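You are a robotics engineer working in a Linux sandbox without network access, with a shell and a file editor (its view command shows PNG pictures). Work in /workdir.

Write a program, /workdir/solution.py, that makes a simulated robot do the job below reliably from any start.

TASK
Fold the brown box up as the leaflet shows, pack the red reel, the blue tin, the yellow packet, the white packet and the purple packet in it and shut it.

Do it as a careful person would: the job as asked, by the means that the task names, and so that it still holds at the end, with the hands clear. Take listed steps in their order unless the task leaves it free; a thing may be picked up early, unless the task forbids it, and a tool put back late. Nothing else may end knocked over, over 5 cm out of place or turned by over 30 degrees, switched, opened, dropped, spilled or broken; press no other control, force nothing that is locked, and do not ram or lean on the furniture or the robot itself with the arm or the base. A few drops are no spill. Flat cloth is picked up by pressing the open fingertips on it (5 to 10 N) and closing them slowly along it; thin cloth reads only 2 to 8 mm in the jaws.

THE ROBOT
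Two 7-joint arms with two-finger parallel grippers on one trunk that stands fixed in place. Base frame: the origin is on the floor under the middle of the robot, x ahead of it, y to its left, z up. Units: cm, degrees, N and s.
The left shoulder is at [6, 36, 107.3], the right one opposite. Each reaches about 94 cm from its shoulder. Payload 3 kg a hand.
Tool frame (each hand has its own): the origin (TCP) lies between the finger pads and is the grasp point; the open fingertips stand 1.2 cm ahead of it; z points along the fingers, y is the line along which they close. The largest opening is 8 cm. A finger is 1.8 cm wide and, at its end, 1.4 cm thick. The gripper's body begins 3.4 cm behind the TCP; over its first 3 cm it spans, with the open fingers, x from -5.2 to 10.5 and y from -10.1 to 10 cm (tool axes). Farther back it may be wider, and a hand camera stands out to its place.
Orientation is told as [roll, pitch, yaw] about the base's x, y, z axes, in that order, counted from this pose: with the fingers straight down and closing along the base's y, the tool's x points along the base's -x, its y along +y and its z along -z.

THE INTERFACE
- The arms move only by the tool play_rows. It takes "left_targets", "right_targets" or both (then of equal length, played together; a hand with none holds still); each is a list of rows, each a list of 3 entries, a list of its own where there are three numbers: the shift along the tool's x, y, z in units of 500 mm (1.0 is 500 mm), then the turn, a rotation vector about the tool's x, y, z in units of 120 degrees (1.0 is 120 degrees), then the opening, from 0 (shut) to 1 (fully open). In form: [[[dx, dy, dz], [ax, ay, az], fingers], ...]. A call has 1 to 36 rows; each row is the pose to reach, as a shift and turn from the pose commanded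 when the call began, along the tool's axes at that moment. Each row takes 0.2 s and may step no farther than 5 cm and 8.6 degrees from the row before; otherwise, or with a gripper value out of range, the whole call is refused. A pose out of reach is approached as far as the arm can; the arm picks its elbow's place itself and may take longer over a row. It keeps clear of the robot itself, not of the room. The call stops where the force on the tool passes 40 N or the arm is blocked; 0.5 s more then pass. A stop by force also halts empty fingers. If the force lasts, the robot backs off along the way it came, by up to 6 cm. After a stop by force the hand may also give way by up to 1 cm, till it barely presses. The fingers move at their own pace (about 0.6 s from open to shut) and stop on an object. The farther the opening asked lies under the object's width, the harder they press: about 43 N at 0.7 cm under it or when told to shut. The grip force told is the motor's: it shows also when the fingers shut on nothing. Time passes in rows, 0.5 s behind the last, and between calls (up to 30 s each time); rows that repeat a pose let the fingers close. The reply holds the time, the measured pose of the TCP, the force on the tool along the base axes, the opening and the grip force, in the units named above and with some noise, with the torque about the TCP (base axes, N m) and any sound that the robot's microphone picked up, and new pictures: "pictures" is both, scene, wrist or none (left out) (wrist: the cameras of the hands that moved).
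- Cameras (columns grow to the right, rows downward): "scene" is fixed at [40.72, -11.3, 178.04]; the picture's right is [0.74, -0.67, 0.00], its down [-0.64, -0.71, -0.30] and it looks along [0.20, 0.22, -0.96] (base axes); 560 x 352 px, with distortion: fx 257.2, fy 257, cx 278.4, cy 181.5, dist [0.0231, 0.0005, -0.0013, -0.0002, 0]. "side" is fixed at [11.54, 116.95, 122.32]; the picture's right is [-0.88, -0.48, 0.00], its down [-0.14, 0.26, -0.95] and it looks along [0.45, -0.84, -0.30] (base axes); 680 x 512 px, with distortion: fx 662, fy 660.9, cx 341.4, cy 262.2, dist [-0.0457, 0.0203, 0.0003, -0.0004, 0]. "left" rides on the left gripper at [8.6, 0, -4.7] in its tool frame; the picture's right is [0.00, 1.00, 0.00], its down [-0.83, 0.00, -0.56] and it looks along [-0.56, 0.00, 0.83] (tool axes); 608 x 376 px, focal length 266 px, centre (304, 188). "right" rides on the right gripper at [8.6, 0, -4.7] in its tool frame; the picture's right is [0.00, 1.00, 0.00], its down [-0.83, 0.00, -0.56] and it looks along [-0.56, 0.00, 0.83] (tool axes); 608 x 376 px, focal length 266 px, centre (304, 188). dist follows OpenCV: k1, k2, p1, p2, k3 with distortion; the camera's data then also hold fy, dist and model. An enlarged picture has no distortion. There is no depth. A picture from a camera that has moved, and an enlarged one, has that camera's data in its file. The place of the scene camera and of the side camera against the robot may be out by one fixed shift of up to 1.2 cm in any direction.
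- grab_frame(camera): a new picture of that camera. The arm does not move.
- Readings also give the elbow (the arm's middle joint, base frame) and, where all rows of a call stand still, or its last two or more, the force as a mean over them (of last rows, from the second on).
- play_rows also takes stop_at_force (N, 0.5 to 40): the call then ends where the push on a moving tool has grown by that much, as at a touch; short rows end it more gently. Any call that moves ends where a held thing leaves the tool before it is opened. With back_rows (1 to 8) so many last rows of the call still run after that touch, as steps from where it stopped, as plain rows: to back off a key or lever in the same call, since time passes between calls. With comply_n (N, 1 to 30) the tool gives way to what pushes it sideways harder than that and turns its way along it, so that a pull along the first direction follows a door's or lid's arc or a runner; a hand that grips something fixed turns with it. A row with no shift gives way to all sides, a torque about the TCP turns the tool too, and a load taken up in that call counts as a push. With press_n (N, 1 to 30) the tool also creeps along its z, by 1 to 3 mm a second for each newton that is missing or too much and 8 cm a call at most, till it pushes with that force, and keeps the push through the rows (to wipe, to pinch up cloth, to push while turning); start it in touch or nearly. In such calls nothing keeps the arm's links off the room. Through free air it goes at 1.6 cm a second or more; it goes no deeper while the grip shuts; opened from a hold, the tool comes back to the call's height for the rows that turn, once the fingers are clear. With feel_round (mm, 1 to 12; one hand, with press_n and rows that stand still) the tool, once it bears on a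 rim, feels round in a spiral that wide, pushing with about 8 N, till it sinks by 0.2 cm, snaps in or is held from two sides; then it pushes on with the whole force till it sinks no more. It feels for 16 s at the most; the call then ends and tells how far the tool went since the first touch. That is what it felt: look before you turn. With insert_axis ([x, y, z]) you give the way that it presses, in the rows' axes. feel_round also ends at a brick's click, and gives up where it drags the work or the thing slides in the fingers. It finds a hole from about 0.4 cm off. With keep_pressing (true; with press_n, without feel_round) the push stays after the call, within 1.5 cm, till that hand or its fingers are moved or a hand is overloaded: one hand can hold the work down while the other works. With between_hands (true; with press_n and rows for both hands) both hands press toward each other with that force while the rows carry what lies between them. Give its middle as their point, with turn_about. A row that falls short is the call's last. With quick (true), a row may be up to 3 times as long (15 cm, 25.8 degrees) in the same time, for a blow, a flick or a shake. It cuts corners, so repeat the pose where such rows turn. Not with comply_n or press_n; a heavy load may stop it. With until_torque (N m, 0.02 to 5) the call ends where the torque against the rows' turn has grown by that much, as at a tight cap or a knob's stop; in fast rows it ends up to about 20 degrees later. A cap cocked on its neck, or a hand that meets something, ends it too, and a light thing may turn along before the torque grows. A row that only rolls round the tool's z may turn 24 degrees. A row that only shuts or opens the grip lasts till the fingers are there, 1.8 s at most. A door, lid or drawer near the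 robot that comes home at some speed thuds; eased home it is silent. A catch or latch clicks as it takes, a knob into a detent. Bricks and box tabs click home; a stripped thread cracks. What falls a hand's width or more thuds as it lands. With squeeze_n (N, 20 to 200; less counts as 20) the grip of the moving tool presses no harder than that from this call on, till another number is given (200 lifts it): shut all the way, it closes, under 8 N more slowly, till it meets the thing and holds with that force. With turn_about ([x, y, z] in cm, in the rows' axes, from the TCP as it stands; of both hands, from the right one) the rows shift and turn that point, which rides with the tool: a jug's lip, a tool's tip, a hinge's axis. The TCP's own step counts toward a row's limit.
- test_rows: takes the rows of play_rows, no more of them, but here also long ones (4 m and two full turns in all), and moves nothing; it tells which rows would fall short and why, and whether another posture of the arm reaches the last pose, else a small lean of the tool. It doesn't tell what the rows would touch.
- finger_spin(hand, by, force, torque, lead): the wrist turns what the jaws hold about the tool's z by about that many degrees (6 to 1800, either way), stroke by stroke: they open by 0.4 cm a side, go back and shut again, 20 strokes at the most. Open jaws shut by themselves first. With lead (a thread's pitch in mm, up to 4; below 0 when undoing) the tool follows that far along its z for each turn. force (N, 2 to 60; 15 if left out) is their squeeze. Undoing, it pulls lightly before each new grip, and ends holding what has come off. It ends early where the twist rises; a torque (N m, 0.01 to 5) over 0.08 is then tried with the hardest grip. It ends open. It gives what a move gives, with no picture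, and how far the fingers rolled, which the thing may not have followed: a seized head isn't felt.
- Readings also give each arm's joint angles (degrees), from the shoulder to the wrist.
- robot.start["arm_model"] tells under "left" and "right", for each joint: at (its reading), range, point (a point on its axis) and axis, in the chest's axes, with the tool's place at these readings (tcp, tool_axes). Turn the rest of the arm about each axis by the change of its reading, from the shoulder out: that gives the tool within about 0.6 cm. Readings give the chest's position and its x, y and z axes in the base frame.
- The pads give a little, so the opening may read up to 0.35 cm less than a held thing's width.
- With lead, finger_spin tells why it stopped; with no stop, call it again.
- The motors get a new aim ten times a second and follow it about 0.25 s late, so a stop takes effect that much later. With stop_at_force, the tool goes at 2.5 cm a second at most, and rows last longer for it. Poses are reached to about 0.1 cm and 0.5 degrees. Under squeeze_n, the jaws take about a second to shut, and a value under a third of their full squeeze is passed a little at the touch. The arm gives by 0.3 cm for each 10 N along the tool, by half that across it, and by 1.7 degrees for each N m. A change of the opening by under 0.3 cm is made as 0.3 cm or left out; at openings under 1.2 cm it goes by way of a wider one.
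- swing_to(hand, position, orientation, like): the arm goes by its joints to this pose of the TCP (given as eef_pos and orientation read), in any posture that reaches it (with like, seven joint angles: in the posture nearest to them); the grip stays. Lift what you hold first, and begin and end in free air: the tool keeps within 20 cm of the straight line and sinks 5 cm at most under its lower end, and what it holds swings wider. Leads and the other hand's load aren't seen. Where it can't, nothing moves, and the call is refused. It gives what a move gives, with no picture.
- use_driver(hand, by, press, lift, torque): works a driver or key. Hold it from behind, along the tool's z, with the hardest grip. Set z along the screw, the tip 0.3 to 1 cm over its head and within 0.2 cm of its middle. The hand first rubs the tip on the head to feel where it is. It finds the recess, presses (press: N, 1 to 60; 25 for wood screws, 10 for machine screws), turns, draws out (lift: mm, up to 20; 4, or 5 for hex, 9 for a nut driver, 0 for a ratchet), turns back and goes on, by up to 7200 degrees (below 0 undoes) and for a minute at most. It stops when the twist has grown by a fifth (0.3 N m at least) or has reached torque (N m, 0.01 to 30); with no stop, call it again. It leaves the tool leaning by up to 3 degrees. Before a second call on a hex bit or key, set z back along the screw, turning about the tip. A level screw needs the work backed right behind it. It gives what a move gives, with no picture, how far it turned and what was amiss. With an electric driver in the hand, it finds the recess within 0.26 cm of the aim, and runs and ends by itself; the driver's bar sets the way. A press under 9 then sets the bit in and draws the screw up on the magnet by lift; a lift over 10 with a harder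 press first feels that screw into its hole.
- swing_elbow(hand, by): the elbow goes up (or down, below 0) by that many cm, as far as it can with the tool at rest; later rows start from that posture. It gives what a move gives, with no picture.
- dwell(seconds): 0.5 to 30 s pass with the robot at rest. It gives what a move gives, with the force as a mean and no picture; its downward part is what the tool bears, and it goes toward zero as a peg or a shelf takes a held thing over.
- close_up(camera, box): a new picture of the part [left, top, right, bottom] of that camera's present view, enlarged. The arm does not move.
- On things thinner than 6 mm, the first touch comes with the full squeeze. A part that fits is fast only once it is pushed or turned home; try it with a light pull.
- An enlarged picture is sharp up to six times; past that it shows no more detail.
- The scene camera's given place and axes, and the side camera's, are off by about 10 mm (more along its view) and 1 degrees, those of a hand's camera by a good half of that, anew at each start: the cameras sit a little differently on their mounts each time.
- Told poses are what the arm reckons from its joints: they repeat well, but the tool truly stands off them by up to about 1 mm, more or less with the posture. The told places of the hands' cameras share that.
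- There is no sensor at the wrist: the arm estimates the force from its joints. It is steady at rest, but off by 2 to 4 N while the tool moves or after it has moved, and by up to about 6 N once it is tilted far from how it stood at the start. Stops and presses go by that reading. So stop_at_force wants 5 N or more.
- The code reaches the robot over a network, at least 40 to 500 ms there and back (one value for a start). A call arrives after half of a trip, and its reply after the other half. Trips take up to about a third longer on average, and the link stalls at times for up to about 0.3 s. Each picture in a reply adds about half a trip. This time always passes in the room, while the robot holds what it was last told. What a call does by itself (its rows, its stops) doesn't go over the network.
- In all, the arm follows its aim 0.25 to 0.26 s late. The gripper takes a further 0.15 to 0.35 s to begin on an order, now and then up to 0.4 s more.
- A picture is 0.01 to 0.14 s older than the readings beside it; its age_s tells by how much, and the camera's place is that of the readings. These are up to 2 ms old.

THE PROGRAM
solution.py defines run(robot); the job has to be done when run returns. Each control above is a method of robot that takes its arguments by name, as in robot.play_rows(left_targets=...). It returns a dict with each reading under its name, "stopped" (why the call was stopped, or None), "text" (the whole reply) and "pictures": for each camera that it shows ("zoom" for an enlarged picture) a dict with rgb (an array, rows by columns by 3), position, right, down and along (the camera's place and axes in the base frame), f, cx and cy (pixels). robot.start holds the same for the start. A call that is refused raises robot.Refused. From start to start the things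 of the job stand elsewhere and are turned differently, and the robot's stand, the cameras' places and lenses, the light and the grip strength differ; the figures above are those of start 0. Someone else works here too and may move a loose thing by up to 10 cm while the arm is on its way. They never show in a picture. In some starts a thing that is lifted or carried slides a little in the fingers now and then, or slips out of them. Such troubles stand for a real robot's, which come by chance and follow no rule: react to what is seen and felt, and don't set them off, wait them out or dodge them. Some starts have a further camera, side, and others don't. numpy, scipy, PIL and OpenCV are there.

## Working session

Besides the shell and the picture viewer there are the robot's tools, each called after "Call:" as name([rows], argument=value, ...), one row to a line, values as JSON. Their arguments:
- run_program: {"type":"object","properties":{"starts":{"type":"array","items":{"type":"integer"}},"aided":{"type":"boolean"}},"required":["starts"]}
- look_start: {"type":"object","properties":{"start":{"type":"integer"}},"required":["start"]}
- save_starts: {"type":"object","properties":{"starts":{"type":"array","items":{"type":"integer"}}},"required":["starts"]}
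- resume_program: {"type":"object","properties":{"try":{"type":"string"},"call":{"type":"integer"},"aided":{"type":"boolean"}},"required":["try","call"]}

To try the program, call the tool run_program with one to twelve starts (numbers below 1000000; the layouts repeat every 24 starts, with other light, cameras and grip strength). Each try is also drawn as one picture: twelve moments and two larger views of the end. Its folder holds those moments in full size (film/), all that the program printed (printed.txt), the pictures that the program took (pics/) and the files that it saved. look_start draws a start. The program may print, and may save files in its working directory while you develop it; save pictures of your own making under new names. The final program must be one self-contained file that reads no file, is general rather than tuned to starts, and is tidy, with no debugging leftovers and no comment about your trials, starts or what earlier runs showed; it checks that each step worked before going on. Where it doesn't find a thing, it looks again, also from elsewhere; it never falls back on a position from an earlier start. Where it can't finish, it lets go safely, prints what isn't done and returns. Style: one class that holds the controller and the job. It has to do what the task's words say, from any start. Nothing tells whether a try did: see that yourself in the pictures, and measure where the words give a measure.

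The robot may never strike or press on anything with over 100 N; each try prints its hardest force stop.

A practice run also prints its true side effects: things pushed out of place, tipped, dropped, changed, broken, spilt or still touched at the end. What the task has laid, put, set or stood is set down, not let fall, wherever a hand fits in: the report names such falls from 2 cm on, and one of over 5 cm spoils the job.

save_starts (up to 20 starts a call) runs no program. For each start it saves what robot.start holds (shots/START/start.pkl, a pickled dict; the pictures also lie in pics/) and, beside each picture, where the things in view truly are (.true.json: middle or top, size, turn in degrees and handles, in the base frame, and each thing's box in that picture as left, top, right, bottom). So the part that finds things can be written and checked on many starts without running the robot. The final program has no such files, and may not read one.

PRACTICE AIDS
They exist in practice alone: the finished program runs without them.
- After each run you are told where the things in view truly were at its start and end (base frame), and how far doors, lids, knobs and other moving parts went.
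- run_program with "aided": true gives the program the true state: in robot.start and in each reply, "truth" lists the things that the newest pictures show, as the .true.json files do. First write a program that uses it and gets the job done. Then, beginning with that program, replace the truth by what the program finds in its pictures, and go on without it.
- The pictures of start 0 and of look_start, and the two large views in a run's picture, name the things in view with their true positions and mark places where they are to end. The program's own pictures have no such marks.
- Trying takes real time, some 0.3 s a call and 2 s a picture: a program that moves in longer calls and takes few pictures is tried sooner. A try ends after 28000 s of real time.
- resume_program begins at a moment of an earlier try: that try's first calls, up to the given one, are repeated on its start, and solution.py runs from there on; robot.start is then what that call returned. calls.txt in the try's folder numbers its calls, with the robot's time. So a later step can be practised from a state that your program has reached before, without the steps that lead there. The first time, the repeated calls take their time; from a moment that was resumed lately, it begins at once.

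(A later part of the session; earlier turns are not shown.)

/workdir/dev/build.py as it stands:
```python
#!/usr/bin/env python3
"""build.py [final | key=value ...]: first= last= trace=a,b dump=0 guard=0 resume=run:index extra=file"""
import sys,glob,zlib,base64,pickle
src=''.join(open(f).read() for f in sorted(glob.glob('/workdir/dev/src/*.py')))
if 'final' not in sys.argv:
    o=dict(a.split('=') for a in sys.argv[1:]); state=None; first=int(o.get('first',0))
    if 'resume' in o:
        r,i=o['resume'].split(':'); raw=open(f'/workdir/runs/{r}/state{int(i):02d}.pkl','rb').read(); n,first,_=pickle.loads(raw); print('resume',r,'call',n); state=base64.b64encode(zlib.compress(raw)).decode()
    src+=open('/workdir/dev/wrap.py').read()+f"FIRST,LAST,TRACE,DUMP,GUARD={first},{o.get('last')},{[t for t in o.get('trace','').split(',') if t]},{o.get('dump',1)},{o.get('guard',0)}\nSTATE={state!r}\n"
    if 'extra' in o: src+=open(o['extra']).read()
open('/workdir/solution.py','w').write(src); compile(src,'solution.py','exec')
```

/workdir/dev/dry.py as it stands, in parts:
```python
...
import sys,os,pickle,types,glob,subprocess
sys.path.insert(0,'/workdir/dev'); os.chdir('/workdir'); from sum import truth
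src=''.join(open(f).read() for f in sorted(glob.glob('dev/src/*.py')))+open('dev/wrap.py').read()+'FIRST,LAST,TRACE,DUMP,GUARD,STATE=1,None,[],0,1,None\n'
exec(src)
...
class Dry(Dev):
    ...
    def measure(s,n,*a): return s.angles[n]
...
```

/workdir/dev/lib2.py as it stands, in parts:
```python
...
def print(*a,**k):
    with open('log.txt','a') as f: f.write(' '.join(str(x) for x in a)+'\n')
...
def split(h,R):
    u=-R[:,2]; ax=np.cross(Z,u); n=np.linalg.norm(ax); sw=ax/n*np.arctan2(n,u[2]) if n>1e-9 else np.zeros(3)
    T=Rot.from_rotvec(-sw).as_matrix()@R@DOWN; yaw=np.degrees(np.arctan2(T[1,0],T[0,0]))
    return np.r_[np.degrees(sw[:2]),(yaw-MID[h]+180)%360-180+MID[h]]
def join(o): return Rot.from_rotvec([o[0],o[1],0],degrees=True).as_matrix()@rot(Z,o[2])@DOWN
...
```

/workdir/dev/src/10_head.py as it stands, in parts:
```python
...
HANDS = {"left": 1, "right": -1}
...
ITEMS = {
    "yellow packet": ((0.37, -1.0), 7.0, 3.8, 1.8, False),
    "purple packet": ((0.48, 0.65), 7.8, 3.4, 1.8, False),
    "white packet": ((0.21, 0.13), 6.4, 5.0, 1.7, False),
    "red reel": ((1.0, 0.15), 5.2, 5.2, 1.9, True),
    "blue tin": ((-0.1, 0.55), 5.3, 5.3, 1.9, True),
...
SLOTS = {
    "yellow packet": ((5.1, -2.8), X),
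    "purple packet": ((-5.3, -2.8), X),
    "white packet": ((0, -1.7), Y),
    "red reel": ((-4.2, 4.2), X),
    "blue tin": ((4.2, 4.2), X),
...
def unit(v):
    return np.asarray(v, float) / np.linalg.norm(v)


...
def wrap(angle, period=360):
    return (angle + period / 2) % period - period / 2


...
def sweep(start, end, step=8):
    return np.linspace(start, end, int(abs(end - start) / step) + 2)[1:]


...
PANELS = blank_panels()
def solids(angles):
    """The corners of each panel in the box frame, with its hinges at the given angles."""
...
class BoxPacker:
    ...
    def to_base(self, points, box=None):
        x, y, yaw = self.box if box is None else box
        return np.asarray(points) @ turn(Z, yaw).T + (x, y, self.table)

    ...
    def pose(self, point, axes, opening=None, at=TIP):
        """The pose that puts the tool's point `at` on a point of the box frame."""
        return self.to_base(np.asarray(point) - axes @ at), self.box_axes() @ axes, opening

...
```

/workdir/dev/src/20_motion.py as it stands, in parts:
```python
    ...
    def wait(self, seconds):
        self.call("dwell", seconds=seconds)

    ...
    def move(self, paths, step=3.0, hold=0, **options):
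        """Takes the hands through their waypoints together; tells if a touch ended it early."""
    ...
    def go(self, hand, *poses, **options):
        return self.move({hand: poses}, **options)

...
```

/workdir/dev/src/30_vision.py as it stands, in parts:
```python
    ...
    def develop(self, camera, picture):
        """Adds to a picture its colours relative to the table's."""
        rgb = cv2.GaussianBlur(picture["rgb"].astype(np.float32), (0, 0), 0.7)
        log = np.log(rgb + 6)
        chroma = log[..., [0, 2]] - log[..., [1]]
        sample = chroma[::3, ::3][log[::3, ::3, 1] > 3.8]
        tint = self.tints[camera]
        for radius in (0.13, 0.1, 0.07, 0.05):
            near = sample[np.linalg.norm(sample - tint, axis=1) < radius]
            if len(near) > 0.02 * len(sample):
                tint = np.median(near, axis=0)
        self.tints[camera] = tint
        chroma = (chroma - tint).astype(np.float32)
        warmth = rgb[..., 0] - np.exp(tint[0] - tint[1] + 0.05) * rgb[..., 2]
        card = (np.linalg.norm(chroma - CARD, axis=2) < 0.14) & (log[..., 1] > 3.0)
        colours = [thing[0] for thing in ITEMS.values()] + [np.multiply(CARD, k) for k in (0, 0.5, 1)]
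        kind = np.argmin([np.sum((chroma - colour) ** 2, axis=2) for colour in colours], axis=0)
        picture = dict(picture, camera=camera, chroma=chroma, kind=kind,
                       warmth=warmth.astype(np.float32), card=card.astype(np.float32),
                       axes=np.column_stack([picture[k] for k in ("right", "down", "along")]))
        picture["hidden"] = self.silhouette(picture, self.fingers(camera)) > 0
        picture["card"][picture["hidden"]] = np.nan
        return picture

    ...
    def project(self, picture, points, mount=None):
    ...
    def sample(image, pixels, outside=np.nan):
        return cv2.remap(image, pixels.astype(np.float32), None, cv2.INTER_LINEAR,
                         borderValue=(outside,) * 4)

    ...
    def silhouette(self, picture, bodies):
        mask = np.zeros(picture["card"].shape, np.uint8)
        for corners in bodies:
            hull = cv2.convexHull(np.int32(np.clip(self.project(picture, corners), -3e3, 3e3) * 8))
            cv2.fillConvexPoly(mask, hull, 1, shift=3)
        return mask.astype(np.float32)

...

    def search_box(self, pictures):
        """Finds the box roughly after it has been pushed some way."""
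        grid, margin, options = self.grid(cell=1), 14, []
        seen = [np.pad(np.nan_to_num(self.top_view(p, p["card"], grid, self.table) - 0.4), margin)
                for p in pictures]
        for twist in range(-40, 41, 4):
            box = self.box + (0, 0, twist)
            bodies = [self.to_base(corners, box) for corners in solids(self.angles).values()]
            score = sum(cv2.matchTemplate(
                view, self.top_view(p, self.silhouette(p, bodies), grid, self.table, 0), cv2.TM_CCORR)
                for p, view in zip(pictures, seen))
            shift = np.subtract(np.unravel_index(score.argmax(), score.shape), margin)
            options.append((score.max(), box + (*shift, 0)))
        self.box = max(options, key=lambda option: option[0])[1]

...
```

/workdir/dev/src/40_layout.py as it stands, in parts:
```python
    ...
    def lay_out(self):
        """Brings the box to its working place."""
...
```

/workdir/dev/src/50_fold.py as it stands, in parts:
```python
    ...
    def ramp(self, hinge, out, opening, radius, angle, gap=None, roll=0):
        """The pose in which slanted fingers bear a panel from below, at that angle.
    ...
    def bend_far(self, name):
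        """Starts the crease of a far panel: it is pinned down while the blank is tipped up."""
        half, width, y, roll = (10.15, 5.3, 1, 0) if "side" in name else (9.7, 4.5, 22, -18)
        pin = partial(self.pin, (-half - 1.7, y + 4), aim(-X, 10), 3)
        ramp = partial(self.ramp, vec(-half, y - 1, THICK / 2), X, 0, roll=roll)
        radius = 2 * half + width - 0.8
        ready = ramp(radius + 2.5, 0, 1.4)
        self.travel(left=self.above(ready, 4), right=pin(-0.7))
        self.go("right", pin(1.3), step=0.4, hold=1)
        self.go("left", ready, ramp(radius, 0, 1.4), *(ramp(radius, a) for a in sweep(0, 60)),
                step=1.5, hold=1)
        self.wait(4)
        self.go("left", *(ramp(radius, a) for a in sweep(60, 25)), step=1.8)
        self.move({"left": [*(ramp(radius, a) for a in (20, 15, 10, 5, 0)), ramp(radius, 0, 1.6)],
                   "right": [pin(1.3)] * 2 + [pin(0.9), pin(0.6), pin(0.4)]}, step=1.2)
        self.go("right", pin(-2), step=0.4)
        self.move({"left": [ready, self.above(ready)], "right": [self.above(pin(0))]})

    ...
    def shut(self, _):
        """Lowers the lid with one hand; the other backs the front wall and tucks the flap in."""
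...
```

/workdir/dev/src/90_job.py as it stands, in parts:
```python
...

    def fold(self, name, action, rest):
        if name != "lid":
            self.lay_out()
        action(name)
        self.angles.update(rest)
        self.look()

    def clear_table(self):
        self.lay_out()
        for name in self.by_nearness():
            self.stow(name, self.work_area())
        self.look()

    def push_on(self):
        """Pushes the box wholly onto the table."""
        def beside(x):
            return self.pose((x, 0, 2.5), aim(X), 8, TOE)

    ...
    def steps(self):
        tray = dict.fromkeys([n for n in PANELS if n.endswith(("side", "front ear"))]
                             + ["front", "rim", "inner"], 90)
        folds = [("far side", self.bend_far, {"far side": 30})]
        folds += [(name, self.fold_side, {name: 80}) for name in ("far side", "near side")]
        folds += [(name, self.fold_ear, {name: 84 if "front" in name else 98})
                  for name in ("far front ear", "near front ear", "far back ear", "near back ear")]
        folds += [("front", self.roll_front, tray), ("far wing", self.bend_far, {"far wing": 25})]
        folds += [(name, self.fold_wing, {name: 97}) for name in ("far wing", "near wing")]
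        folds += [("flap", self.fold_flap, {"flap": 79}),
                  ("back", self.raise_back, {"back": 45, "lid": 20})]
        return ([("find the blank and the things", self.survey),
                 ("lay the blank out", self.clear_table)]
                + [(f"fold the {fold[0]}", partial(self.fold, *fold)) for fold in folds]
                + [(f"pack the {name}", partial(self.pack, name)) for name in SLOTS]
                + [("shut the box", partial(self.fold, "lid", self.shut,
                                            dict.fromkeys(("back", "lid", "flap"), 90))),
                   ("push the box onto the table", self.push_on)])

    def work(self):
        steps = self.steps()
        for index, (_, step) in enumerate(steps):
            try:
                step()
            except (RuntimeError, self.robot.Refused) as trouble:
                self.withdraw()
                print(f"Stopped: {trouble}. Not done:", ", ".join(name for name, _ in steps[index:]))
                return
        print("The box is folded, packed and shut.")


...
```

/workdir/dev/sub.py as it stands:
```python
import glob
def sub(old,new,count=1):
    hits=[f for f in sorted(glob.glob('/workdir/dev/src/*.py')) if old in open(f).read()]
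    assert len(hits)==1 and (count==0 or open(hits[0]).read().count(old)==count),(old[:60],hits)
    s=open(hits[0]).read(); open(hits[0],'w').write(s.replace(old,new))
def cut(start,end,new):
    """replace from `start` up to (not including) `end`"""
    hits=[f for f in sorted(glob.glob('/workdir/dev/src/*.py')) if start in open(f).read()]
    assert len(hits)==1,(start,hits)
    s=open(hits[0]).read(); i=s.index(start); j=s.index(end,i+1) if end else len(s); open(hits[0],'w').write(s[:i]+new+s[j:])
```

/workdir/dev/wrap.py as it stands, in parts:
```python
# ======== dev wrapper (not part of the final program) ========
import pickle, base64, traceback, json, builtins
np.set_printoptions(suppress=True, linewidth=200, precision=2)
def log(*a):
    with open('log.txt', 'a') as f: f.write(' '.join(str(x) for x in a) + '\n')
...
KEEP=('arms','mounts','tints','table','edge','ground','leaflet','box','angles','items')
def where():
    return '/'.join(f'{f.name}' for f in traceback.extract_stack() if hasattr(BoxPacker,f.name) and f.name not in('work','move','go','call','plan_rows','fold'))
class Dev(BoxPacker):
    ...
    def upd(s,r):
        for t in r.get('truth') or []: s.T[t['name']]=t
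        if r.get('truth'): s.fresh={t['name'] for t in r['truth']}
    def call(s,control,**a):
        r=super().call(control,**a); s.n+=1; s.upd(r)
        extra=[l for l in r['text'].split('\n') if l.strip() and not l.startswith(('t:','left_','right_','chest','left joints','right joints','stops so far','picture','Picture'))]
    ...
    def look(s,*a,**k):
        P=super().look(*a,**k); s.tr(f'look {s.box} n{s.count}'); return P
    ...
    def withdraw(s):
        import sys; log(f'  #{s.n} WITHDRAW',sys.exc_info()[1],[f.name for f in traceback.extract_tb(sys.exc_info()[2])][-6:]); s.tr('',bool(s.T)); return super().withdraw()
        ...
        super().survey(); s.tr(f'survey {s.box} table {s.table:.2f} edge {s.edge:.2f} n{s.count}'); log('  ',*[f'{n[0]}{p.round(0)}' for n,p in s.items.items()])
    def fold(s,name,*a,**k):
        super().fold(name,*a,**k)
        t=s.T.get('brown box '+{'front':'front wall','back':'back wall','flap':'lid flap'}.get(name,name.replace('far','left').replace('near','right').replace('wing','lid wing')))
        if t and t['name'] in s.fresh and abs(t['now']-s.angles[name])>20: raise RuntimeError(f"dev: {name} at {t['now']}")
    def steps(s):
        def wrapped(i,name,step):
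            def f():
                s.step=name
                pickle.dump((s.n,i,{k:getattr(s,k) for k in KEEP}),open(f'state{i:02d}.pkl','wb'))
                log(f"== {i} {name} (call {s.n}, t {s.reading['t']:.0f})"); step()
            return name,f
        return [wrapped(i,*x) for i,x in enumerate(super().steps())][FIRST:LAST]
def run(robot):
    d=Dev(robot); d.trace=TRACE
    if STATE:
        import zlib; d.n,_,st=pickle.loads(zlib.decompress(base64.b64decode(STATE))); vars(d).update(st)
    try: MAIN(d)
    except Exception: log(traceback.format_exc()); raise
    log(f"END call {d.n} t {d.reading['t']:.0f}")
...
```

```bash
cd /workdir && python3 - <<'E'
import sys; sys.path.insert(0,'/workdir/dev')
from sub import *
sub('''    def search_box(self, pictures):''','''    def measure(self, name, pictures):
        """The angle at which a panel agrees best with the card and the edges in the pictures."""
        _, hinge, out, outline = PANELS[name]
        free = (np.array(outline) - hinge) @ out[:2] > 0.5
        edges = np.flatnonzero(free | np.roll(free, -1))
        pictures = [picture for picture in pictures if picture["camera"] in HANDS]

        def score(angle):
            bodies = solids({**self.angles, name: angle})
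            corners = bodies[name].reshape(2, -1, 3).mean(axis=0)
            area, contrast = 0, []
            for picture in pictures:
                mask = self.silhouette(picture, [self.to_base(c) for c in bodies.values()])
                area += np.nansum(mask * (picture["card"] - 0.5))
                for ends in zip(corners[edges], np.roll(corners, -1, axis=0)[edges]):
                    count = int(3 * np.linalg.norm(ends[1] - ends[0])) + 2
                    pixels = self.project(picture, self.to_base(np.linspace(*ends, count)))
                    normal = unit((pixels[-1] - pixels[0] + 1e-6)[::-1] * (1, -1))
                    rays = pixels[:, None] + np.arange(-2, 3)[:, None] * normal
                    slope = np.nan_to_num(self.sample(picture["slope"], rays)) @ normal
                    contrast.extend(np.minimum(np.abs(slope).max(axis=1) / 0.03, 1))
            return area / 400 + np.mean(contrast)

        return max(range(0, 125, 4), key=score)

    def search_box(self, pictures):''')
sub('''        picture = dict(picture, camera=camera, chroma=chroma, kind=kind,
''','''        shade = np.log(cv2.GaussianBlur(rgb.mean(axis=2), (0, 0), 1) + 10)
        picture = dict(picture, camera=camera, chroma=chroma, kind=kind,
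                       slope=np.dstack(np.gradient(shade)[::-1]),
''')
cut('    def fold(self, name, action, rest):','    def clear_table','''    def fold(self, name, action, rest):
        """Folds a panel, and checks that it comes to rest at the angle that it should."""
        if not self.angles.get("back"):
            self.lay_out()
        before, trouble = dict(self.angles), None
        try:
            action(name)
        except RuntimeError as error:
            trouble = error
            self.withdraw()
        self.angles.update(rest)
        angle = self.measure(name, self.look())
        if trouble or angle < rest[name] - 11:
            self.angles = {**before, name: angle}
            raise trouble or RuntimeError(f"the {name} doesn't stay folded")

''')
cut('    def work(self):','def run(robot)','''    def attempt(self, step, times=4):
        """Does a step, and after a mishap lets go and does it again."""
        for left in reversed(range(times)):
            try:
                return step()
            except (RuntimeError, self.robot.Refused):
                self.withdraw()
                if not left:
                    raise

    def work(self):
        steps = self.steps()
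        for index, (_, step) in enumerate(steps):
            try:
                self.attempt(step)
            except (RuntimeError, self.robot.Refused) as trouble:
                undone = dict.fromkeys(name for name, _ in steps[index:])
                print(f"Stopped, as {trouble}. Not done:", ", ".join(undone))
                return
        print("The box is folded, packed and shut.")


''')
cut('''        self.go("left", ready, ramp(radius, 0, 1.4), *(ramp(radius, a) for a in sweep(0, 60)),''','''        self.move({"left": [*(ramp(radius, a) for a in (20''','''        self.go("left", ready, ramp(radius, 0, 1.4), *(ramp(radius, a) for a in sweep(0, 40)),
                step=1.5)
        with suppress(RuntimeError):
            self.go("left", *(ramp(radius, a) for a in sweep(40, 60)), step=1.5, hold=1)
        self.wait(4)
        self.go("left", *(ramp(radius, a) for a in sweep(56, 25)), step=1.8)
''')
sub('''                + [(f"pack the {name}", partial(self.pack, name)) for name in SLOTS]''','''                + [(f"pack the {name}", partial(self.pack, name)) for name in SLOTS]''')
sub('{"far side": 30}','{"far side": 26}')
s=open('dev/wrap.py').read()
i=s.index("    def fold(s,name"); j=s.index("    def steps(s)")
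s=s[:i]+'''    def measure(s,name,P):
        a=super().measure(name,P); t=s.T.get('brown box '+{'front':'front wall','back':'back wall','flap':'lid flap'}.get(name,name.replace('far','left').replace('near','right').replace('wing','lid wing')))
        log(f"   measure {name} {a}",*([t['now']] if t and t['name'] in s.fresh else [])); return a
'''+s[j:]
s=s.replace("        for t in r.get('truth') or []: s.T[t['name']]=t\n","""        for t in r.get('truth') or []:
            o=s.T.get(t['name']); s.T[t['name']]=t
            if o and (t['name'] in ITEMS or t['name']=='brown box') and math.dist(o['centre'],t['centre'])>2 and not any(k in where() for k in('slide','pack','lay_out','push_on')): log(f"   #{s.n} MOVED {t['name']} {o['centre']} -> {t['centre']} in {where()}")
""").replace("import pickle,","import math, pickle,")
s=s.replace("not in('work','move'","not in('work','attempt','move'")
s=s.replace("""                pickle.dump((s.n,i,{k:getattr(s,k) for k in KEEP}),open(f'state{i:02d}.pkl','wb'))""","""                if not os.path.exists(f'state{i:02d}.pkl'): pickle.dump((s.n,i,{k:getattr(s,k) for k in KEEP}),open(f'state{i:02d}.pkl','wb'))""").replace("import math,","import os, math,")
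open('dev/wrap.py','w').write(s)
E
cat > dev/rep.py <<'E'
"""rep.py RUN: compact summary of each start's log"""
import sys,glob,re,os
for d in sorted(glob.glob(f'/workdir/runs/{sys.argv[1]}_start*')):
    L=open(d+'/log.txt').read().split('\n') if os.path.exists(d+'/log.txt') else []
    print('##',d.split('/')[-1],open(d+'/printed.txt').read().strip()[-150:])
    step=None; M=[]
    for l in L:
        if l.startswith('=='):
            k=l.split()[1]
            if k==step: print('  RETRY',l[3:])
            step=k
        elif 'measure' in l and '!' not in l: M.append('/'.join(re.findall(r'-?\d+(?=\.|\b)',re.sub(r'\.\d+','',l))))
        elif 'survey' in l and '!' not in l: print(' ',l.strip()[:75])
        elif re.search(r'WITHDRAW|MOVED|search|False|Traceback|Error|END|hands|body|force \d|!',l) and not re.search(r'click, click|feel_table: stopped|(roll_front|fold_ear).*held thing',l): print(f'  [{step}]',re.sub(r'; the commanded pose.*|\(the readings.*','',l.strip())[:170])
    print('  angles',' '.join(M))
E
Q=1 python3 dev/dry.py 0 18 2>&1 | grep -v "! " | tail -5; python3 dev/build.py guard=0
```

```text
   #128 hands 0.5 apart, row 6/7 in roll_front/latch_front
   #129 hands 0.3 apart, row 1/2 in roll_front/latch_front
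   #131 hands 0.3 apart, row 0/9 in roll_front/latch_front
   #132 hands 0.5 apart, row 0/5 in roll_front/latch_front
The box is folded, packed and shut.
```

Call:
run_program(starts=[0,7,22,4,13,16], aided=true)

```text
start 0: the program ran to its end; ended at 790 s after 368 calls; force stops 3, the hardest at 47 N; side effects: none; picture: runs/066_start0/film.png
truly, at the start (base frame, cm): brown box middle [69.6, 10.1, 74.1], turned 175.0 degrees; red reel middle [62.9, 38.1, 74.9], turned 107.0 degrees; brown box inside top [69.6, 10.0, 74.3], turned 175.0 degrees; blue tin middle [69.4, 46.6, 74.9], turned -63.0 degrees; yellow packet middle [90.2, 44.8, 74.9], turned -4.0 degrees; white packet middle [72.2, -33.8, 74.8], turned 98.0 degrees; purple packet middle [60.4, -32.3, 74.9], turned 20.0 degrees; brown box right front ear middle [57.8, 22.4, 74.1], turned to -0.0 degrees (shut 90.0, open 0.0); brown box inner wall middle [71.1, 27.3, 74.1], turned to -0.0 degrees (shut 90.0, open 0.0); brown box wall top middle [70.8, 24.4, 74.1], turned to -0.0 degrees (shut 90.0, open 0.0); brown box front wall middle [70.6, 21.4, 74.1], turned to -0.0 degrees (shut 90.0, open 0.0); brown box right side middle [56.8, 11.2, 74.1], turned to 0.0 degrees (shut 90.0, open 0.0); brown box right lid wing middle [56.0, -11.2, 74.1], turned to 0.0 degrees (shut 90.0, open 0.0); brown box right back ear middle [55.9, 0.0, 74.1], turned to 0.0 degrees (shut 90.0, open 0.0); brown box left front ear middle [83.3, 20.3, 74.1], turned to -0.0 degrees (shut 90.0, open 0.0); brown box lid middle [67.7, -11.9, 74.1], turned to 0.0 degrees (shut 90.0, open 0.0)
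truly, at the end (base frame, cm): brown box middle [49.5, -0.1, 74.1], turned -178.0 degrees; red reel middle [62.9, 38.1, 74.9], turned 107.0 degrees; brown box inside top [49.5, -0.2, 74.3], turned -178.0 degrees; blue tin middle [69.4, 46.6, 74.9], turned -63.0 degrees; yellow packet middle [80.9, 35.6, 74.9], turned -5.0 degrees; white packet middle [72.2, -33.8, 74.8], turned 98.0 degrees; purple packet middle [61.1, -40.5, 74.9], turned 19.0 degrees; brown box inner wall middle [49.1, 12.5, 78.2], turned to 74.9 degrees (shut 90.0, open 0.0); brown box wall top middle [49.1, 13.9, 75.8], turned to 37.0 degrees (shut 90.0, open 0.0); brown box left front ear middle [57.0, 8.9, 77.2], turned to 81.7 degrees (shut 90.0, open 0.0); brown box front wall middle [49.2, 11.2, 74.9], turned to 15.3 degrees (shut 90.0, open 0.0); brown box lid flap middle [50.5, -32.5, 74.7], turned to 0.5 degrees (shut 90.0, open 0.0); brown box right front ear middle [41.3, 8.4, 77.4], turned to 83.0 degrees (shut 90.0, open 0.0); brown box lid middle [50.2, -22.2, 74.5], turned to -1.5 degrees (shut 90.0, open 0.0); brown box left lid wing middle [62.0, -22.2, 74.6], turned to 1.3 degrees (shut 90.0, open 0.0); brown box right lid wing middle [38.5, -22.9, 74.5], turned to 0.0 degrees (shut 90.0, open 0.0)
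truly, parts that move: brown box right front ear turns from 90 (shut) to 0 (open) degrees: -0 at the start, -8.2 to 143.8 on the way, 83 at the end; brown box inner wall turns from 90 (shut) to 0 (open) degrees: -0 at the start, -0 to 125.9 on the way, 74.9 at the end; brown box wall top turns from 90 (shut) to 0 (open) degrees: -0 at the start, -0 to 70.5 on the way, 37 at the end; brown box front wall turns from 90 (shut) to 0 (open) degrees: -0 at the start, -0.1 to 90.6 on the way, 15.3 at the end; brown box right side turns from 90 (shut) to 0 (open) degrees: 0 at the start, 0 to 138.6 on the way, 76 at the end; brown box right lid wing turns from 90 (shut) to 0 (open) degrees: 0 at the start, 0 to 0 on the way, 0 at the end; brown box right back ear turns from 90 (shut) to 0 (open) degrees: 0 at the start, -8.1 to 160.9 on the way, 93.3 at the end; brown box left front ear turns from 90 (shut) to 0 (open) degrees: -0 at the start, -6.8 to 141.4 on the way, 81.7 at the end
Stopped, as the tabs don't click into their slots. Not done: fold the front, fold the far wing, fold the near wing, fold the flap, fold the back, pack the yellow packet, pack the purple packet, pack the white packet, pack the red reel, pack the blue tin, shut the box, push the box onto the table

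start 7: the program ran to its end; ended at 1514 s after 655 calls; force stops 4, the hardest at 54 N; side effects: none; picture: runs/066_start7/film.png
truly, at the start (base frame, cm): brown box middle [68.6, -15.7, 74.1], turned 7.0 degrees; red reel middle [52.6, 21.6, 74.9], turned 175.0 degrees; brown box inside top [68.6, -15.5, 74.3], turned 7.0 degrees; blue tin middle [67.1, 29.2, 74.9], turned 21.0 degrees; yellow packet middle [54.1, 30.0, 74.9], turned -96.0 degrees; white packet middle [69.0, -42.6, 74.8], turned 116.0 degrees; purple packet middle [76.4, -52.7, 74.9], turned 46.0 degrees; brown box left front ear middle [57.3, -28.4, 74.1], turned to -0.0 degrees (shut 90.0, open 0.0); brown box lid flap middle [64.6, 16.6, 74.1], turned to 0.0 degrees (shut 90.0, open 0.0); brown box left side middle [55.9, -17.2, 74.1], turned to 0.0 degrees (shut 90.0, open 0.0); brown box left lid wing middle [54.2, 5.2, 74.1], turned to 0.0 degrees (shut 90.0, open 0.0); brown box lid middle [65.9, 6.3, 74.1], turned to 0.0 degrees (shut 90.0, open 0.0); brown box wall top middle [70.4, -29.9, 74.1], turned to -0.0 degrees (shut 90.0, open 0.0); brown box front wall middle [70.0, -26.9, 74.1], turned to -0.0 degrees (shut 90.0, open 0.0); brown box inner wall middle [70.7, -32.8, 74.1], turned to -0.0 degrees (shut 90.0, open 0.0); brown box right lid wing middle [77.5, 8.1, 74.1], turned to 0.0 degrees (shut 90.0, open 0.0)
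truly, at the end (base frame, cm): brown box middle [51.1, 10.6, 74.1], turned -179.0 degrees; red reel middle [55.4, 6.1, 75.2], turned 135.0 degrees; brown box inside top [51.1, 10.5, 74.3], turned -179.0 degrees; blue tin middle [47.0, 6.2, 75.2], turned -19.0 degrees; yellow packet middle [46.0, 13.4, 75.2], turned -89.0 degrees; white packet middle [51.1, 12.2, 75.1], turned -89.0 degrees; purple packet middle [56.3, 13.5, 75.2], turned 91.0 degrees; brown box lid flap middle [51.1, 14.8, 91.4], turned to -39.7 degrees (shut 90.0, open 0.0); brown box wall top middle [51.0, 19.0, 79.4], turned to 90.5 degrees (shut 90.0, open 0.0); brown box front wall middle [51.0, 19.3, 76.8], turned to 89.5 degrees (shut 90.0, open 0.0); brown box inner wall middle [51.0, 18.6, 76.8], turned to 88.7 degrees (shut 90.0, open 0.0); brown box left front ear middle [58.2, 19.0, 76.8], turned to 89.6 degrees (shut 90.0, open 0.0); brown box lid middle [51.1, 7.8, 84.3], turned to 60.4 degrees (shut 90.0, open 0.0); brown box left lid wing middle [60.6, 9.4, 82.9], turned to 95.2 degrees (shut 90.0, open 0.0); brown box right front ear middle [43.8, 18.9, 76.8], turned to 89.6 degrees (shut 90.0, open 0.0); brown box right lid wing middle [41.5, 9.2, 82.9], turned to 91.9 degrees (shut 90.0, open 0.0)
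truly, parts that move: brown box left front ear turns from 90 (shut) to 0 (open) degrees: -0 at the start, -8.4 to 141.6 on the way, 89.6 at the end; brown box lid flap turns from 90 (shut) to 0 (open) degrees: 0 at the start, -68.3 to 131.4 on the way, -39.7 at the end; brown box left side turns from 90 (shut) to 0 (open) degrees: 0 at the start, 0 to 138.7 on the way, 90.4 at the end; brown box left lid wing turns from 90 (shut) to 0 (open) degrees: 0 at the start, 0 to 163.3 on the way, 95.2 at the end; brown box lid turns from 90 (shut) to 0 (open) degrees: 0 at the start, -1.9 to 94.8 on the way, 60.4 at the end; brown box wall top turns from 90 (shut) to 0 (open) degrees: -0 at the start, -0 to 92.3 on the way, 90.5 at the end; brown box front wall turns from 90 (shut) to 0 (open) degrees: -0 at the start, -0 to 90.6 on the way, 89.5 at the end; brown box inner wall turns from 90 (shut) to 0 (open) degrees: -0 at the start, -0.1 to 114.4 on the way, 88.7 at the end
Stopped, as the lid doesn't stay folded. Not done: shut the box, push the box onto the table

start 22: the program ran to its end; ended at 1196 s after 490 calls; force stops 2, the hardest at 61 N; side effects: none; picture: runs/066_start22/film.png
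truly, at the start (base frame, cm): brown box middle [67.5, -12.2, 74.1], turned -168.0 degrees; red reel middle [77.7, 18.5, 74.9], turned 175.0 degrees; brown box inside top [67.6, -12.4, 74.3], turned -168.0 degrees; blue tin middle [62.8, 26.7, 74.9], turned 33.0 degrees; yellow packet middle [87.2, 18.4, 74.9], turned 137.0 degrees; white packet middle [60.9, -56.9, 74.8], turned -155.0 degrees; purple packet middle [90.9, -61.5, 74.9], turned 32.0 degrees; brown box inner wall middle [64.0, 4.6, 74.1], turned to -0.0 degrees (shut 90.0, open 0.0); brown box wall top middle [64.6, 1.8, 74.1], turned to -0.0 degrees (shut 90.0, open 0.0); brown box right front ear middle [52.7, -3.9, 74.1], turned to -0.0 degrees (shut 90.0, open 0.0); brown box front wall middle [65.2, -1.1, 74.1], turned to -0.0 degrees (shut 90.0, open 0.0); brown box right back ear middle [57.3, -25.9, 74.1], turned to 0.0 degrees (shut 90.0, open 0.0); brown box right lid wing middle [60.7, -36.6, 74.1], turned to 0.0 degrees (shut 90.0, open 0.0); brown box right side middle [55.0, -14.9, 74.1], turned to 0.0 degrees (shut 90.0, open 0.0); brown box left front ear middle [77.8, 1.4, 74.1], turned to -0.0 degrees (shut 90.0, open 0.0); brown box back wall middle [69.9, -23.3, 74.1], turned to -0.0 degrees (shut 90.0, open 0.0)
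truly, at the end (base frame, cm): brown box middle [56.0, 18.7, 74.1], turned -176.0 degrees; red reel middle [60.7, 14.5, 75.2], turned 139.0 degrees; brown box inside top [56.0, 18.5, 74.3], turned -176.0 degrees; blue tin middle [52.0, 13.8, 75.2], turned -3.0 degrees; yellow packet middle [50.8, 20.5, 75.2], turned 94.0 degrees; white packet middle [56.2, 19.8, 75.1], turned -86.0 degrees; purple packet middle [61.4, 21.2, 75.2], turned 95.0 degrees; brown box wall top middle [55.4, 27.0, 79.5], turned to 87.7 degrees (shut 90.0, open 0.0); brown box left side middle [66.1, 19.4, 76.8], turned to 89.9 degrees (shut 90.0, open 0.0); brown box inner wall middle [55.4, 26.6, 76.9], turned to 91.5 degrees (shut 90.0, open 0.0); brown box left front ear middle [62.6, 27.5, 76.8], turned to 89.6 degrees (shut 90.0, open 0.0); brown box front wall middle [55.4, 27.3, 76.8], turned to 89.5 degrees (shut 90.0, open 0.0); brown box left back ear middle [63.8, 11.1, 76.8], turned to 94.2 degrees (shut 90.0, open 0.0); brown box lid flap middle [57.6, -4.0, 90.2], turned to 63.5 degrees (shut 90.0, open 0.0); brown box right front ear middle [48.2, 26.5, 76.8], turned to 89.6 degrees (shut 90.0, open 0.0); brown box left lid wing middle [66.8, 2.0, 83.3], turned to 94.9 degrees (shut 90.0, open 0.0)
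truly, parts that move: brown box inner wall turns from 90 (shut) to 0 (open) degrees: -0 at the start, -0 to 114 on the way, 91.5 at the end; brown box wall top turns from 90 (shut) to 0 (open) degrees: -0 at the start, -0.1 to 89.4 on the way, 87.7 at the end; brown box right front ear turns from 90 (shut) to 0 (open) degrees: -0 at the start, -3.6 to 144 on the way, 89.6 at the end; brown box front wall turns from 90 (shut) to 0 (open) degrees: -0 at the start, -0.3 to 90.7 on the way, 89.5 at the end; brown box right back ear turns from 90 (shut) to 0 (open) degrees: 0 at the start, -3.6 to 162.1 on the way, 94.9 at the end; brown box right lid wing turns from 90 (shut) to 0 (open) degrees: 0 at the start, 0 to 157.3 on the way, 90.9 at the end; brown box right side turns from 90 (shut) to 0 (open) degrees: 0 at the start, 0 to 136.3 on the way, 89.2 at the end; brown box left front ear turns from 90 (shut) to 0 (open) degrees: -0 at the start, -8.6 to 148.1 on the way, 89.6 at the end
Stopped, as the lid doesn't stay folded. Not done: shut the box, push the box onto the table

start 4: the program ran to its end; ended at 968 s after 449 calls; force stops 6, the hardest at 77 N; side effects: none; picture: runs/066_start4/film.png
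truly, at the start (base frame, cm): brown box middle [64.2, 3.2, 74.1], turned 161.0 degrees; red reel middle [55.6, 26.5, 74.9], turned 90.0 degrees; brown box inside top [64.2, 3.1, 74.3], turned 161.0 degrees; blue tin middle [66.7, 38.0, 74.9], turned -33.0 degrees; yellow packet middle [91.8, 35.5, 74.9], turned -98.0 degrees; white packet middle [78.7, -37.1, 74.8], turned -37.0 degrees; purple packet middle [69.5, -40.8, 74.9], turned 125.0 degrees; brown box lid flap middle [53.6, -27.5, 74.1], turned to 0.0 degrees (shut 90.0, open 0.0); brown box lid middle [57.0, -17.7, 74.1], turned to 0.0 degrees (shut 90.0, open 0.0); brown box left lid wing middle [68.0, -21.9, 74.1], turned to 0.0 degrees (shut 90.0, open 0.0); brown box right lid wing middle [45.8, -14.1, 74.1], turned to 0.0 degrees (shut 90.0, open 0.0); brown box back wall middle [60.5, -7.5, 74.1], turned to -0.0 degrees (shut 90.0, open 0.0); brown box left back ear middle [72.6, -11.6, 74.1], turned to 0.0 degrees (shut 90.0, open 0.0); brown box right back ear middle [48.5, -3.2, 74.1], turned to 0.0 degrees (shut 90.0, open 0.0); brown box left side middle [76.3, -1.0, 74.1], turned to 0.0 degrees (shut 90.0, open 0.0); brown box right side middle [52.1, 7.4, 74.1], turned to 0.0 degrees (shut 90.0, open 0.0)
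truly, at the end (base frame, cm): brown box middle [50.4, 2.0, 74.1], turned -178.0 degrees; red reel middle [53.9, 38.7, 74.9], turned 90.0 degrees; brown box inside top [50.4, 1.8, 74.3], turned -178.0 degrees; blue tin middle [66.7, 38.0, 74.9], turned -33.0 degrees; yellow packet middle [81.2, 27.9, 74.9], turned -99.0 degrees; white packet middle [78.7, -37.1, 74.8], turned -37.0 degrees; purple packet middle [69.5, -40.8, 74.9], turned 125.0 degrees; brown box wall top middle [50.1, 10.3, 79.5], turned to 90.4 degrees (shut 90.0, open 0.0); brown box front wall middle [50.1, 10.6, 76.8], turned to 89.5 degrees (shut 90.0, open 0.0); brown box lid flap middle [51.3, -30.5, 74.6], turned to 11.8 degrees (shut 90.0, open 0.0); brown box inner wall middle [50.1, 9.9, 76.8], turned to 88.9 degrees (shut 90.0, open 0.0); brown box left front ear middle [57.3, 10.5, 76.8], turned to 89.6 degrees (shut 90.0, open 0.0); brown box left lid wing middle [60.5, -20.2, 76.3], turned to 95.5 degrees (shut 90.0, open 0.0); brown box lid middle [51.0, -20.1, 74.3], turned to -2.9 degrees (shut 90.0, open 0.0); brown box right front ear middle [42.9, 10.1, 76.8], turned to 89.6 degrees (shut 90.0, open 0.0); brown box right lid wing middle [41.5, -20.8, 76.3], turned to 94.4 degrees (shut 90.0, open 0.0)
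truly, parts that move: brown box lid flap turns from 90 (shut) to 0 (open) degrees: 0 at the start, 0 to 53.9 on the way, 11.8 at the end; brown box lid turns from 90 (shut) to 0 (open) degrees: 0 at the start, -2.9 to 6.7 on the way, -2.9 at the end; brown box left lid wing turns from 90 (shut) to 0 (open) degrees: 0 at the start, 0 to 162.7 on the way, 95.5 at the end; brown box right lid wing turns from 90 (shut) to 0 (open) degrees: 0 at the start, 0 to 160.2 on the way, 94.4 at the end; brown box back wall turns from 90 (shut) to 0 (open) degrees: -0 at the start, -0 to 22.7 on the way, 2.1 at the end; brown box left back ear turns from 90 (shut) to 0 (open) degrees: 0 at the start, -5.7 to 160.7 on the way, 94.1 at the end; brown box right back ear turns from 90 (shut) to 0 (open) degrees: 0 at the start, -5.1 to 162.4 on the way, 94.8 at the end; brown box left side turns from 90 (shut) to 0 (open) degrees: 0 at the start, 0 to 137.4 on the way, 90.3 at the end
Stopped, as a hand was stopped. Not done: fold the back, pack the yellow packet, pack the purple packet, pack the white packet, pack the red reel, pack the blue tin, shut the box, push the box onto the table

start 13: the program ran to its end; ended at 1161 s after 508 calls; force stops 0; side effects: none; picture: runs/066_start13/film.png
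truly, at the start (base frame, cm): brown box middle [67.5, -7.8, 74.1], turned 161.0 degrees; red reel middle [56.0, 31.1, 74.9], turned -145.0 degrees; brown box inside top [67.4, -7.9, 74.3], turned 161.0 degrees; blue tin middle [65.7, 26.3, 74.9], turned -126.0 degrees; yellow packet middle [82.6, 18.7, 74.9], turned -12.0 degrees; white packet middle [70.5, -48.4, 74.8], turned -119.0 degrees; purple packet middle [93.1, -41.9, 74.9], turned 47.0 degrees; brown box lid flap middle [57.0, -38.5, 74.1], turned to 0.0 degrees (shut 90.0, open 0.0); brown box lid middle [60.4, -28.7, 74.1], turned to 0.0 degrees (shut 90.0, open 0.0); brown box right lid wing middle [49.1, -25.3, 74.1], turned to 0.0 degrees (shut 90.0, open 0.0); brown box left lid wing middle [71.4, -32.8, 74.1], turned to 0.0 degrees (shut 90.0, open 0.0); brown box back wall middle [63.8, -18.5, 74.1], turned to -0.0 degrees (shut 90.0, open 0.0); brown box right back ear middle [51.7, -14.3, 74.1], turned to 0.0 degrees (shut 90.0, open 0.0); brown box right front ear middle [59.0, 7.0, 74.1], turned to -0.0 degrees (shut 90.0, open 0.0); brown box left back ear middle [76.0, -22.5, 74.1], turned to 0.0 degrees (shut 90.0, open 0.0); brown box right side middle [55.3, -3.6, 74.1], turned to 0.0 degrees (shut 90.0, open 0.0)
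truly, at the end (base frame, cm): brown box middle [50.9, 16.5, 74.1], turned 176.0 degrees; red reel middle [54.9, 12.0, 75.2], turned 170.0 degrees; brown box inside top [50.9, 16.3, 74.3], turned 176.0 degrees; blue tin middle [46.4, 12.5, 75.2], turned -169.0 degrees; yellow packet middle [45.8, 19.4, 75.2], turned -94.0 degrees; white packet middle [51.2, 18.0, 75.1], turned 86.0 degrees; purple packet middle [56.5, 18.8, 75.2], turned 86.0 degrees; brown box wall top middle [51.5, 24.8, 79.5], turned to 88.3 degrees (shut 90.0, open 0.0); brown box inner wall middle [51.5, 24.4, 76.9], turned to 90.9 degrees (shut 90.0, open 0.0); brown box front wall middle [51.5, 25.1, 76.8], turned to 89.5 degrees (shut 90.0, open 0.0); brown box left front ear middle [58.7, 24.3, 76.8], turned to 89.6 degrees (shut 90.0, open 0.0); brown box lid flap middle [49.4, -5.6, 91.9], turned to 63.8 degrees (shut 90.0, open 0.0); brown box right front ear middle [44.3, 25.3, 76.8], turned to 89.6 degrees (shut 90.0, open 0.0); brown box left side middle [61.0, 15.8, 76.8], turned to 90.0 degrees (shut 90.0, open 0.0); brown box right side middle [40.7, 17.2, 76.8], turned to 89.2 degrees (shut 90.0, open 0.0); brown box left back ear middle [57.6, 7.9, 76.8], turned to 94.1 degrees (shut 90.0, open 0.0)
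truly, parts that move: brown box lid flap turns from 90 (shut) to 0 (open) degrees: 0 at the start, 0 to 134.8 on the way, 63.8 at the end; brown box lid turns from 90 (shut) to 0 (open) degrees: 0 at the start, -2.2 to 44.4 on the way, 26.6 at the end; brown box right lid wing turns from 90 (shut) to 0 (open) degrees: 0 at the start, 0 to 159.7 on the way, 93.9 at the end; brown box left lid wing turns from 90 (shut) to 0 (open) degrees: 0 at the start, 0 to 162.8 on the way, 95 at the end; brown box back wall turns from 90 (shut) to 0 (open) degrees: -0 at the start, -0 to 90.6 on the way, 65.8 at the end; brown box right back ear turns from 90 (shut) to 0 (open) degrees: 0 at the start, -6.4 to 160.3 on the way, 93.8 at the end; brown box right front ear turns from 90 (shut) to 0 (open) degrees: -0 at the start, -6.4 to 146.3 on the way, 89.6 at the end; brown box left back ear turns from 90 (shut) to 0 (open) degrees: 0 at the start, -6.5 to 161 on the way, 94.1 at the end
Stopped, as the lid doesn't stay folded. Not done: shut the box, push the box onto the table

start 16: the program ran to its end; ended at 1254 s after 550 calls; force stops 2, the hardest at 57 N; side effects: none; picture: runs/066_start16/film.png
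truly, at the start (base frame, cm): brown box middle [61.7, -1.4, 74.1], turned -164.0 degrees; red reel middle [83.6, 20.0, 74.9], turned 142.0 degrees; brown box inside top [61.7, -1.6, 74.3], turned -164.0 degrees; blue tin middle [71.3, 31.4, 74.9], turned 9.0 degrees; yellow packet middle [60.1, 27.9, 74.9], turned -92.0 degrees; white packet middle [65.0, -42.5, 74.8], turned 35.0 degrees; purple packet middle [50.3, -33.6, 74.9], turned -146.0 degrees; brown box right lid wing middle [56.4, -26.2, 74.1], turned to 0.0 degrees (shut 90.0, open 0.0); brown box right back ear middle [52.4, -15.7, 74.1], turned to 0.0 degrees (shut 90.0, open 0.0); brown box right side middle [49.3, -4.9, 74.1], turned to 0.0 degrees (shut 90.0, open 0.0); brown box lid middle [67.6, -22.7, 74.1], turned to 0.0 degrees (shut 90.0, open 0.0); brown box back wall middle [64.7, -12.3, 74.1], turned to -0.0 degrees (shut 90.0, open 0.0); brown box inner wall middle [57.0, 15.2, 74.1], turned to -0.0 degrees (shut 90.0, open 0.0); brown box wall top middle [57.8, 12.4, 74.1], turned to -0.0 degrees (shut 90.0, open 0.0); brown box lid flap middle [70.4, -32.7, 74.1], turned to 0.0 degrees (shut 90.0, open 0.0); brown box front wall middle [58.6, 9.5, 74.1], turned to -0.0 degrees (shut 90.0, open 0.0)
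truly, at the end (base frame, cm): brown box middle [51.1, 18.3, 74.1], turned -177.0 degrees; red reel middle [55.5, 14.0, 75.2], turned 106.0 degrees; brown box inside top [51.1, 18.1, 74.3], turned -177.0 degrees; blue tin middle [46.9, 13.6, 75.2], turned -30.0 degrees; yellow packet middle [46.0, 20.3, 75.2], turned -84.0 degrees; white packet middle [51.3, 19.4, 75.1], turned 92.0 degrees; purple packet middle [56.5, 20.7, 75.2], turned -87.0 degrees; brown box wall top middle [50.7, 26.6, 79.5], turned to 88.5 degrees (shut 90.0, open 0.0); brown box left side middle [61.2, 18.8, 76.8], turned to 90.0 degrees (shut 90.0, open 0.0); brown box inner wall middle [50.7, 26.2, 76.9], turned to 90.7 degrees (shut 90.0, open 0.0); brown box front wall middle [50.7, 26.9, 76.8], turned to 89.5 degrees (shut 90.0, open 0.0); brown box left front ear middle [57.9, 26.9, 76.8], turned to 89.6 degrees (shut 90.0, open 0.0); brown box left back ear middle [58.7, 10.5, 76.8], turned to 93.7 degrees (shut 90.0, open 0.0); brown box right front ear middle [43.5, 26.2, 76.8], turned to 89.6 degrees (shut 90.0, open 0.0); brown box lid flap middle [52.2, -4.2, 90.4], turned to 63.0 degrees (shut 90.0, open 0.0); brown box left lid wing middle [61.4, 1.5, 83.4], turned to 95.8 degrees (shut 90.0, open 0.0)
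truly, parts that move: brown box right lid wing turns from 90 (shut) to 0 (open) degrees: 0 at the start, 0 to 157.3 on the way, 92.7 at the end; brown box right back ear turns from 90 (shut) to 0 (open) degrees: 0 at the start, -5.4 to 160.6 on the way, 93 at the end; brown box right side turns from 90 (shut) to 0 (open) degrees: 0 at the start, 0 to 137.5 on the way, 89.3 at the end; brown box lid turns from 90 (shut) to 0 (open) degrees: 0 at the start, -1.8 to 84.8 on the way, 50.7 at the end; brown box back wall turns from 90 (shut) to 0 (open) degrees: -0 at the start, -0 to 90.6 on the way, 40 at the end; brown box inner wall turns from 90 (shut) to 0 (open) degrees: -0 at the start, -0 to 117.2 on the way, 90.7 at the end; brown box wall top turns from 90 (shut) to 0 (open) degrees: -0 at the start, -0.1 to 90.4 on the way, 88.5 at the end; brown box lid flap turns from 90 (shut) to 0 (open) degrees: 0 at the start, 0 to 133.3 on the way, 63 at the end
Stopped, as the lid doesn't stay folded. Not done: shut the box, push the box onto the table
```

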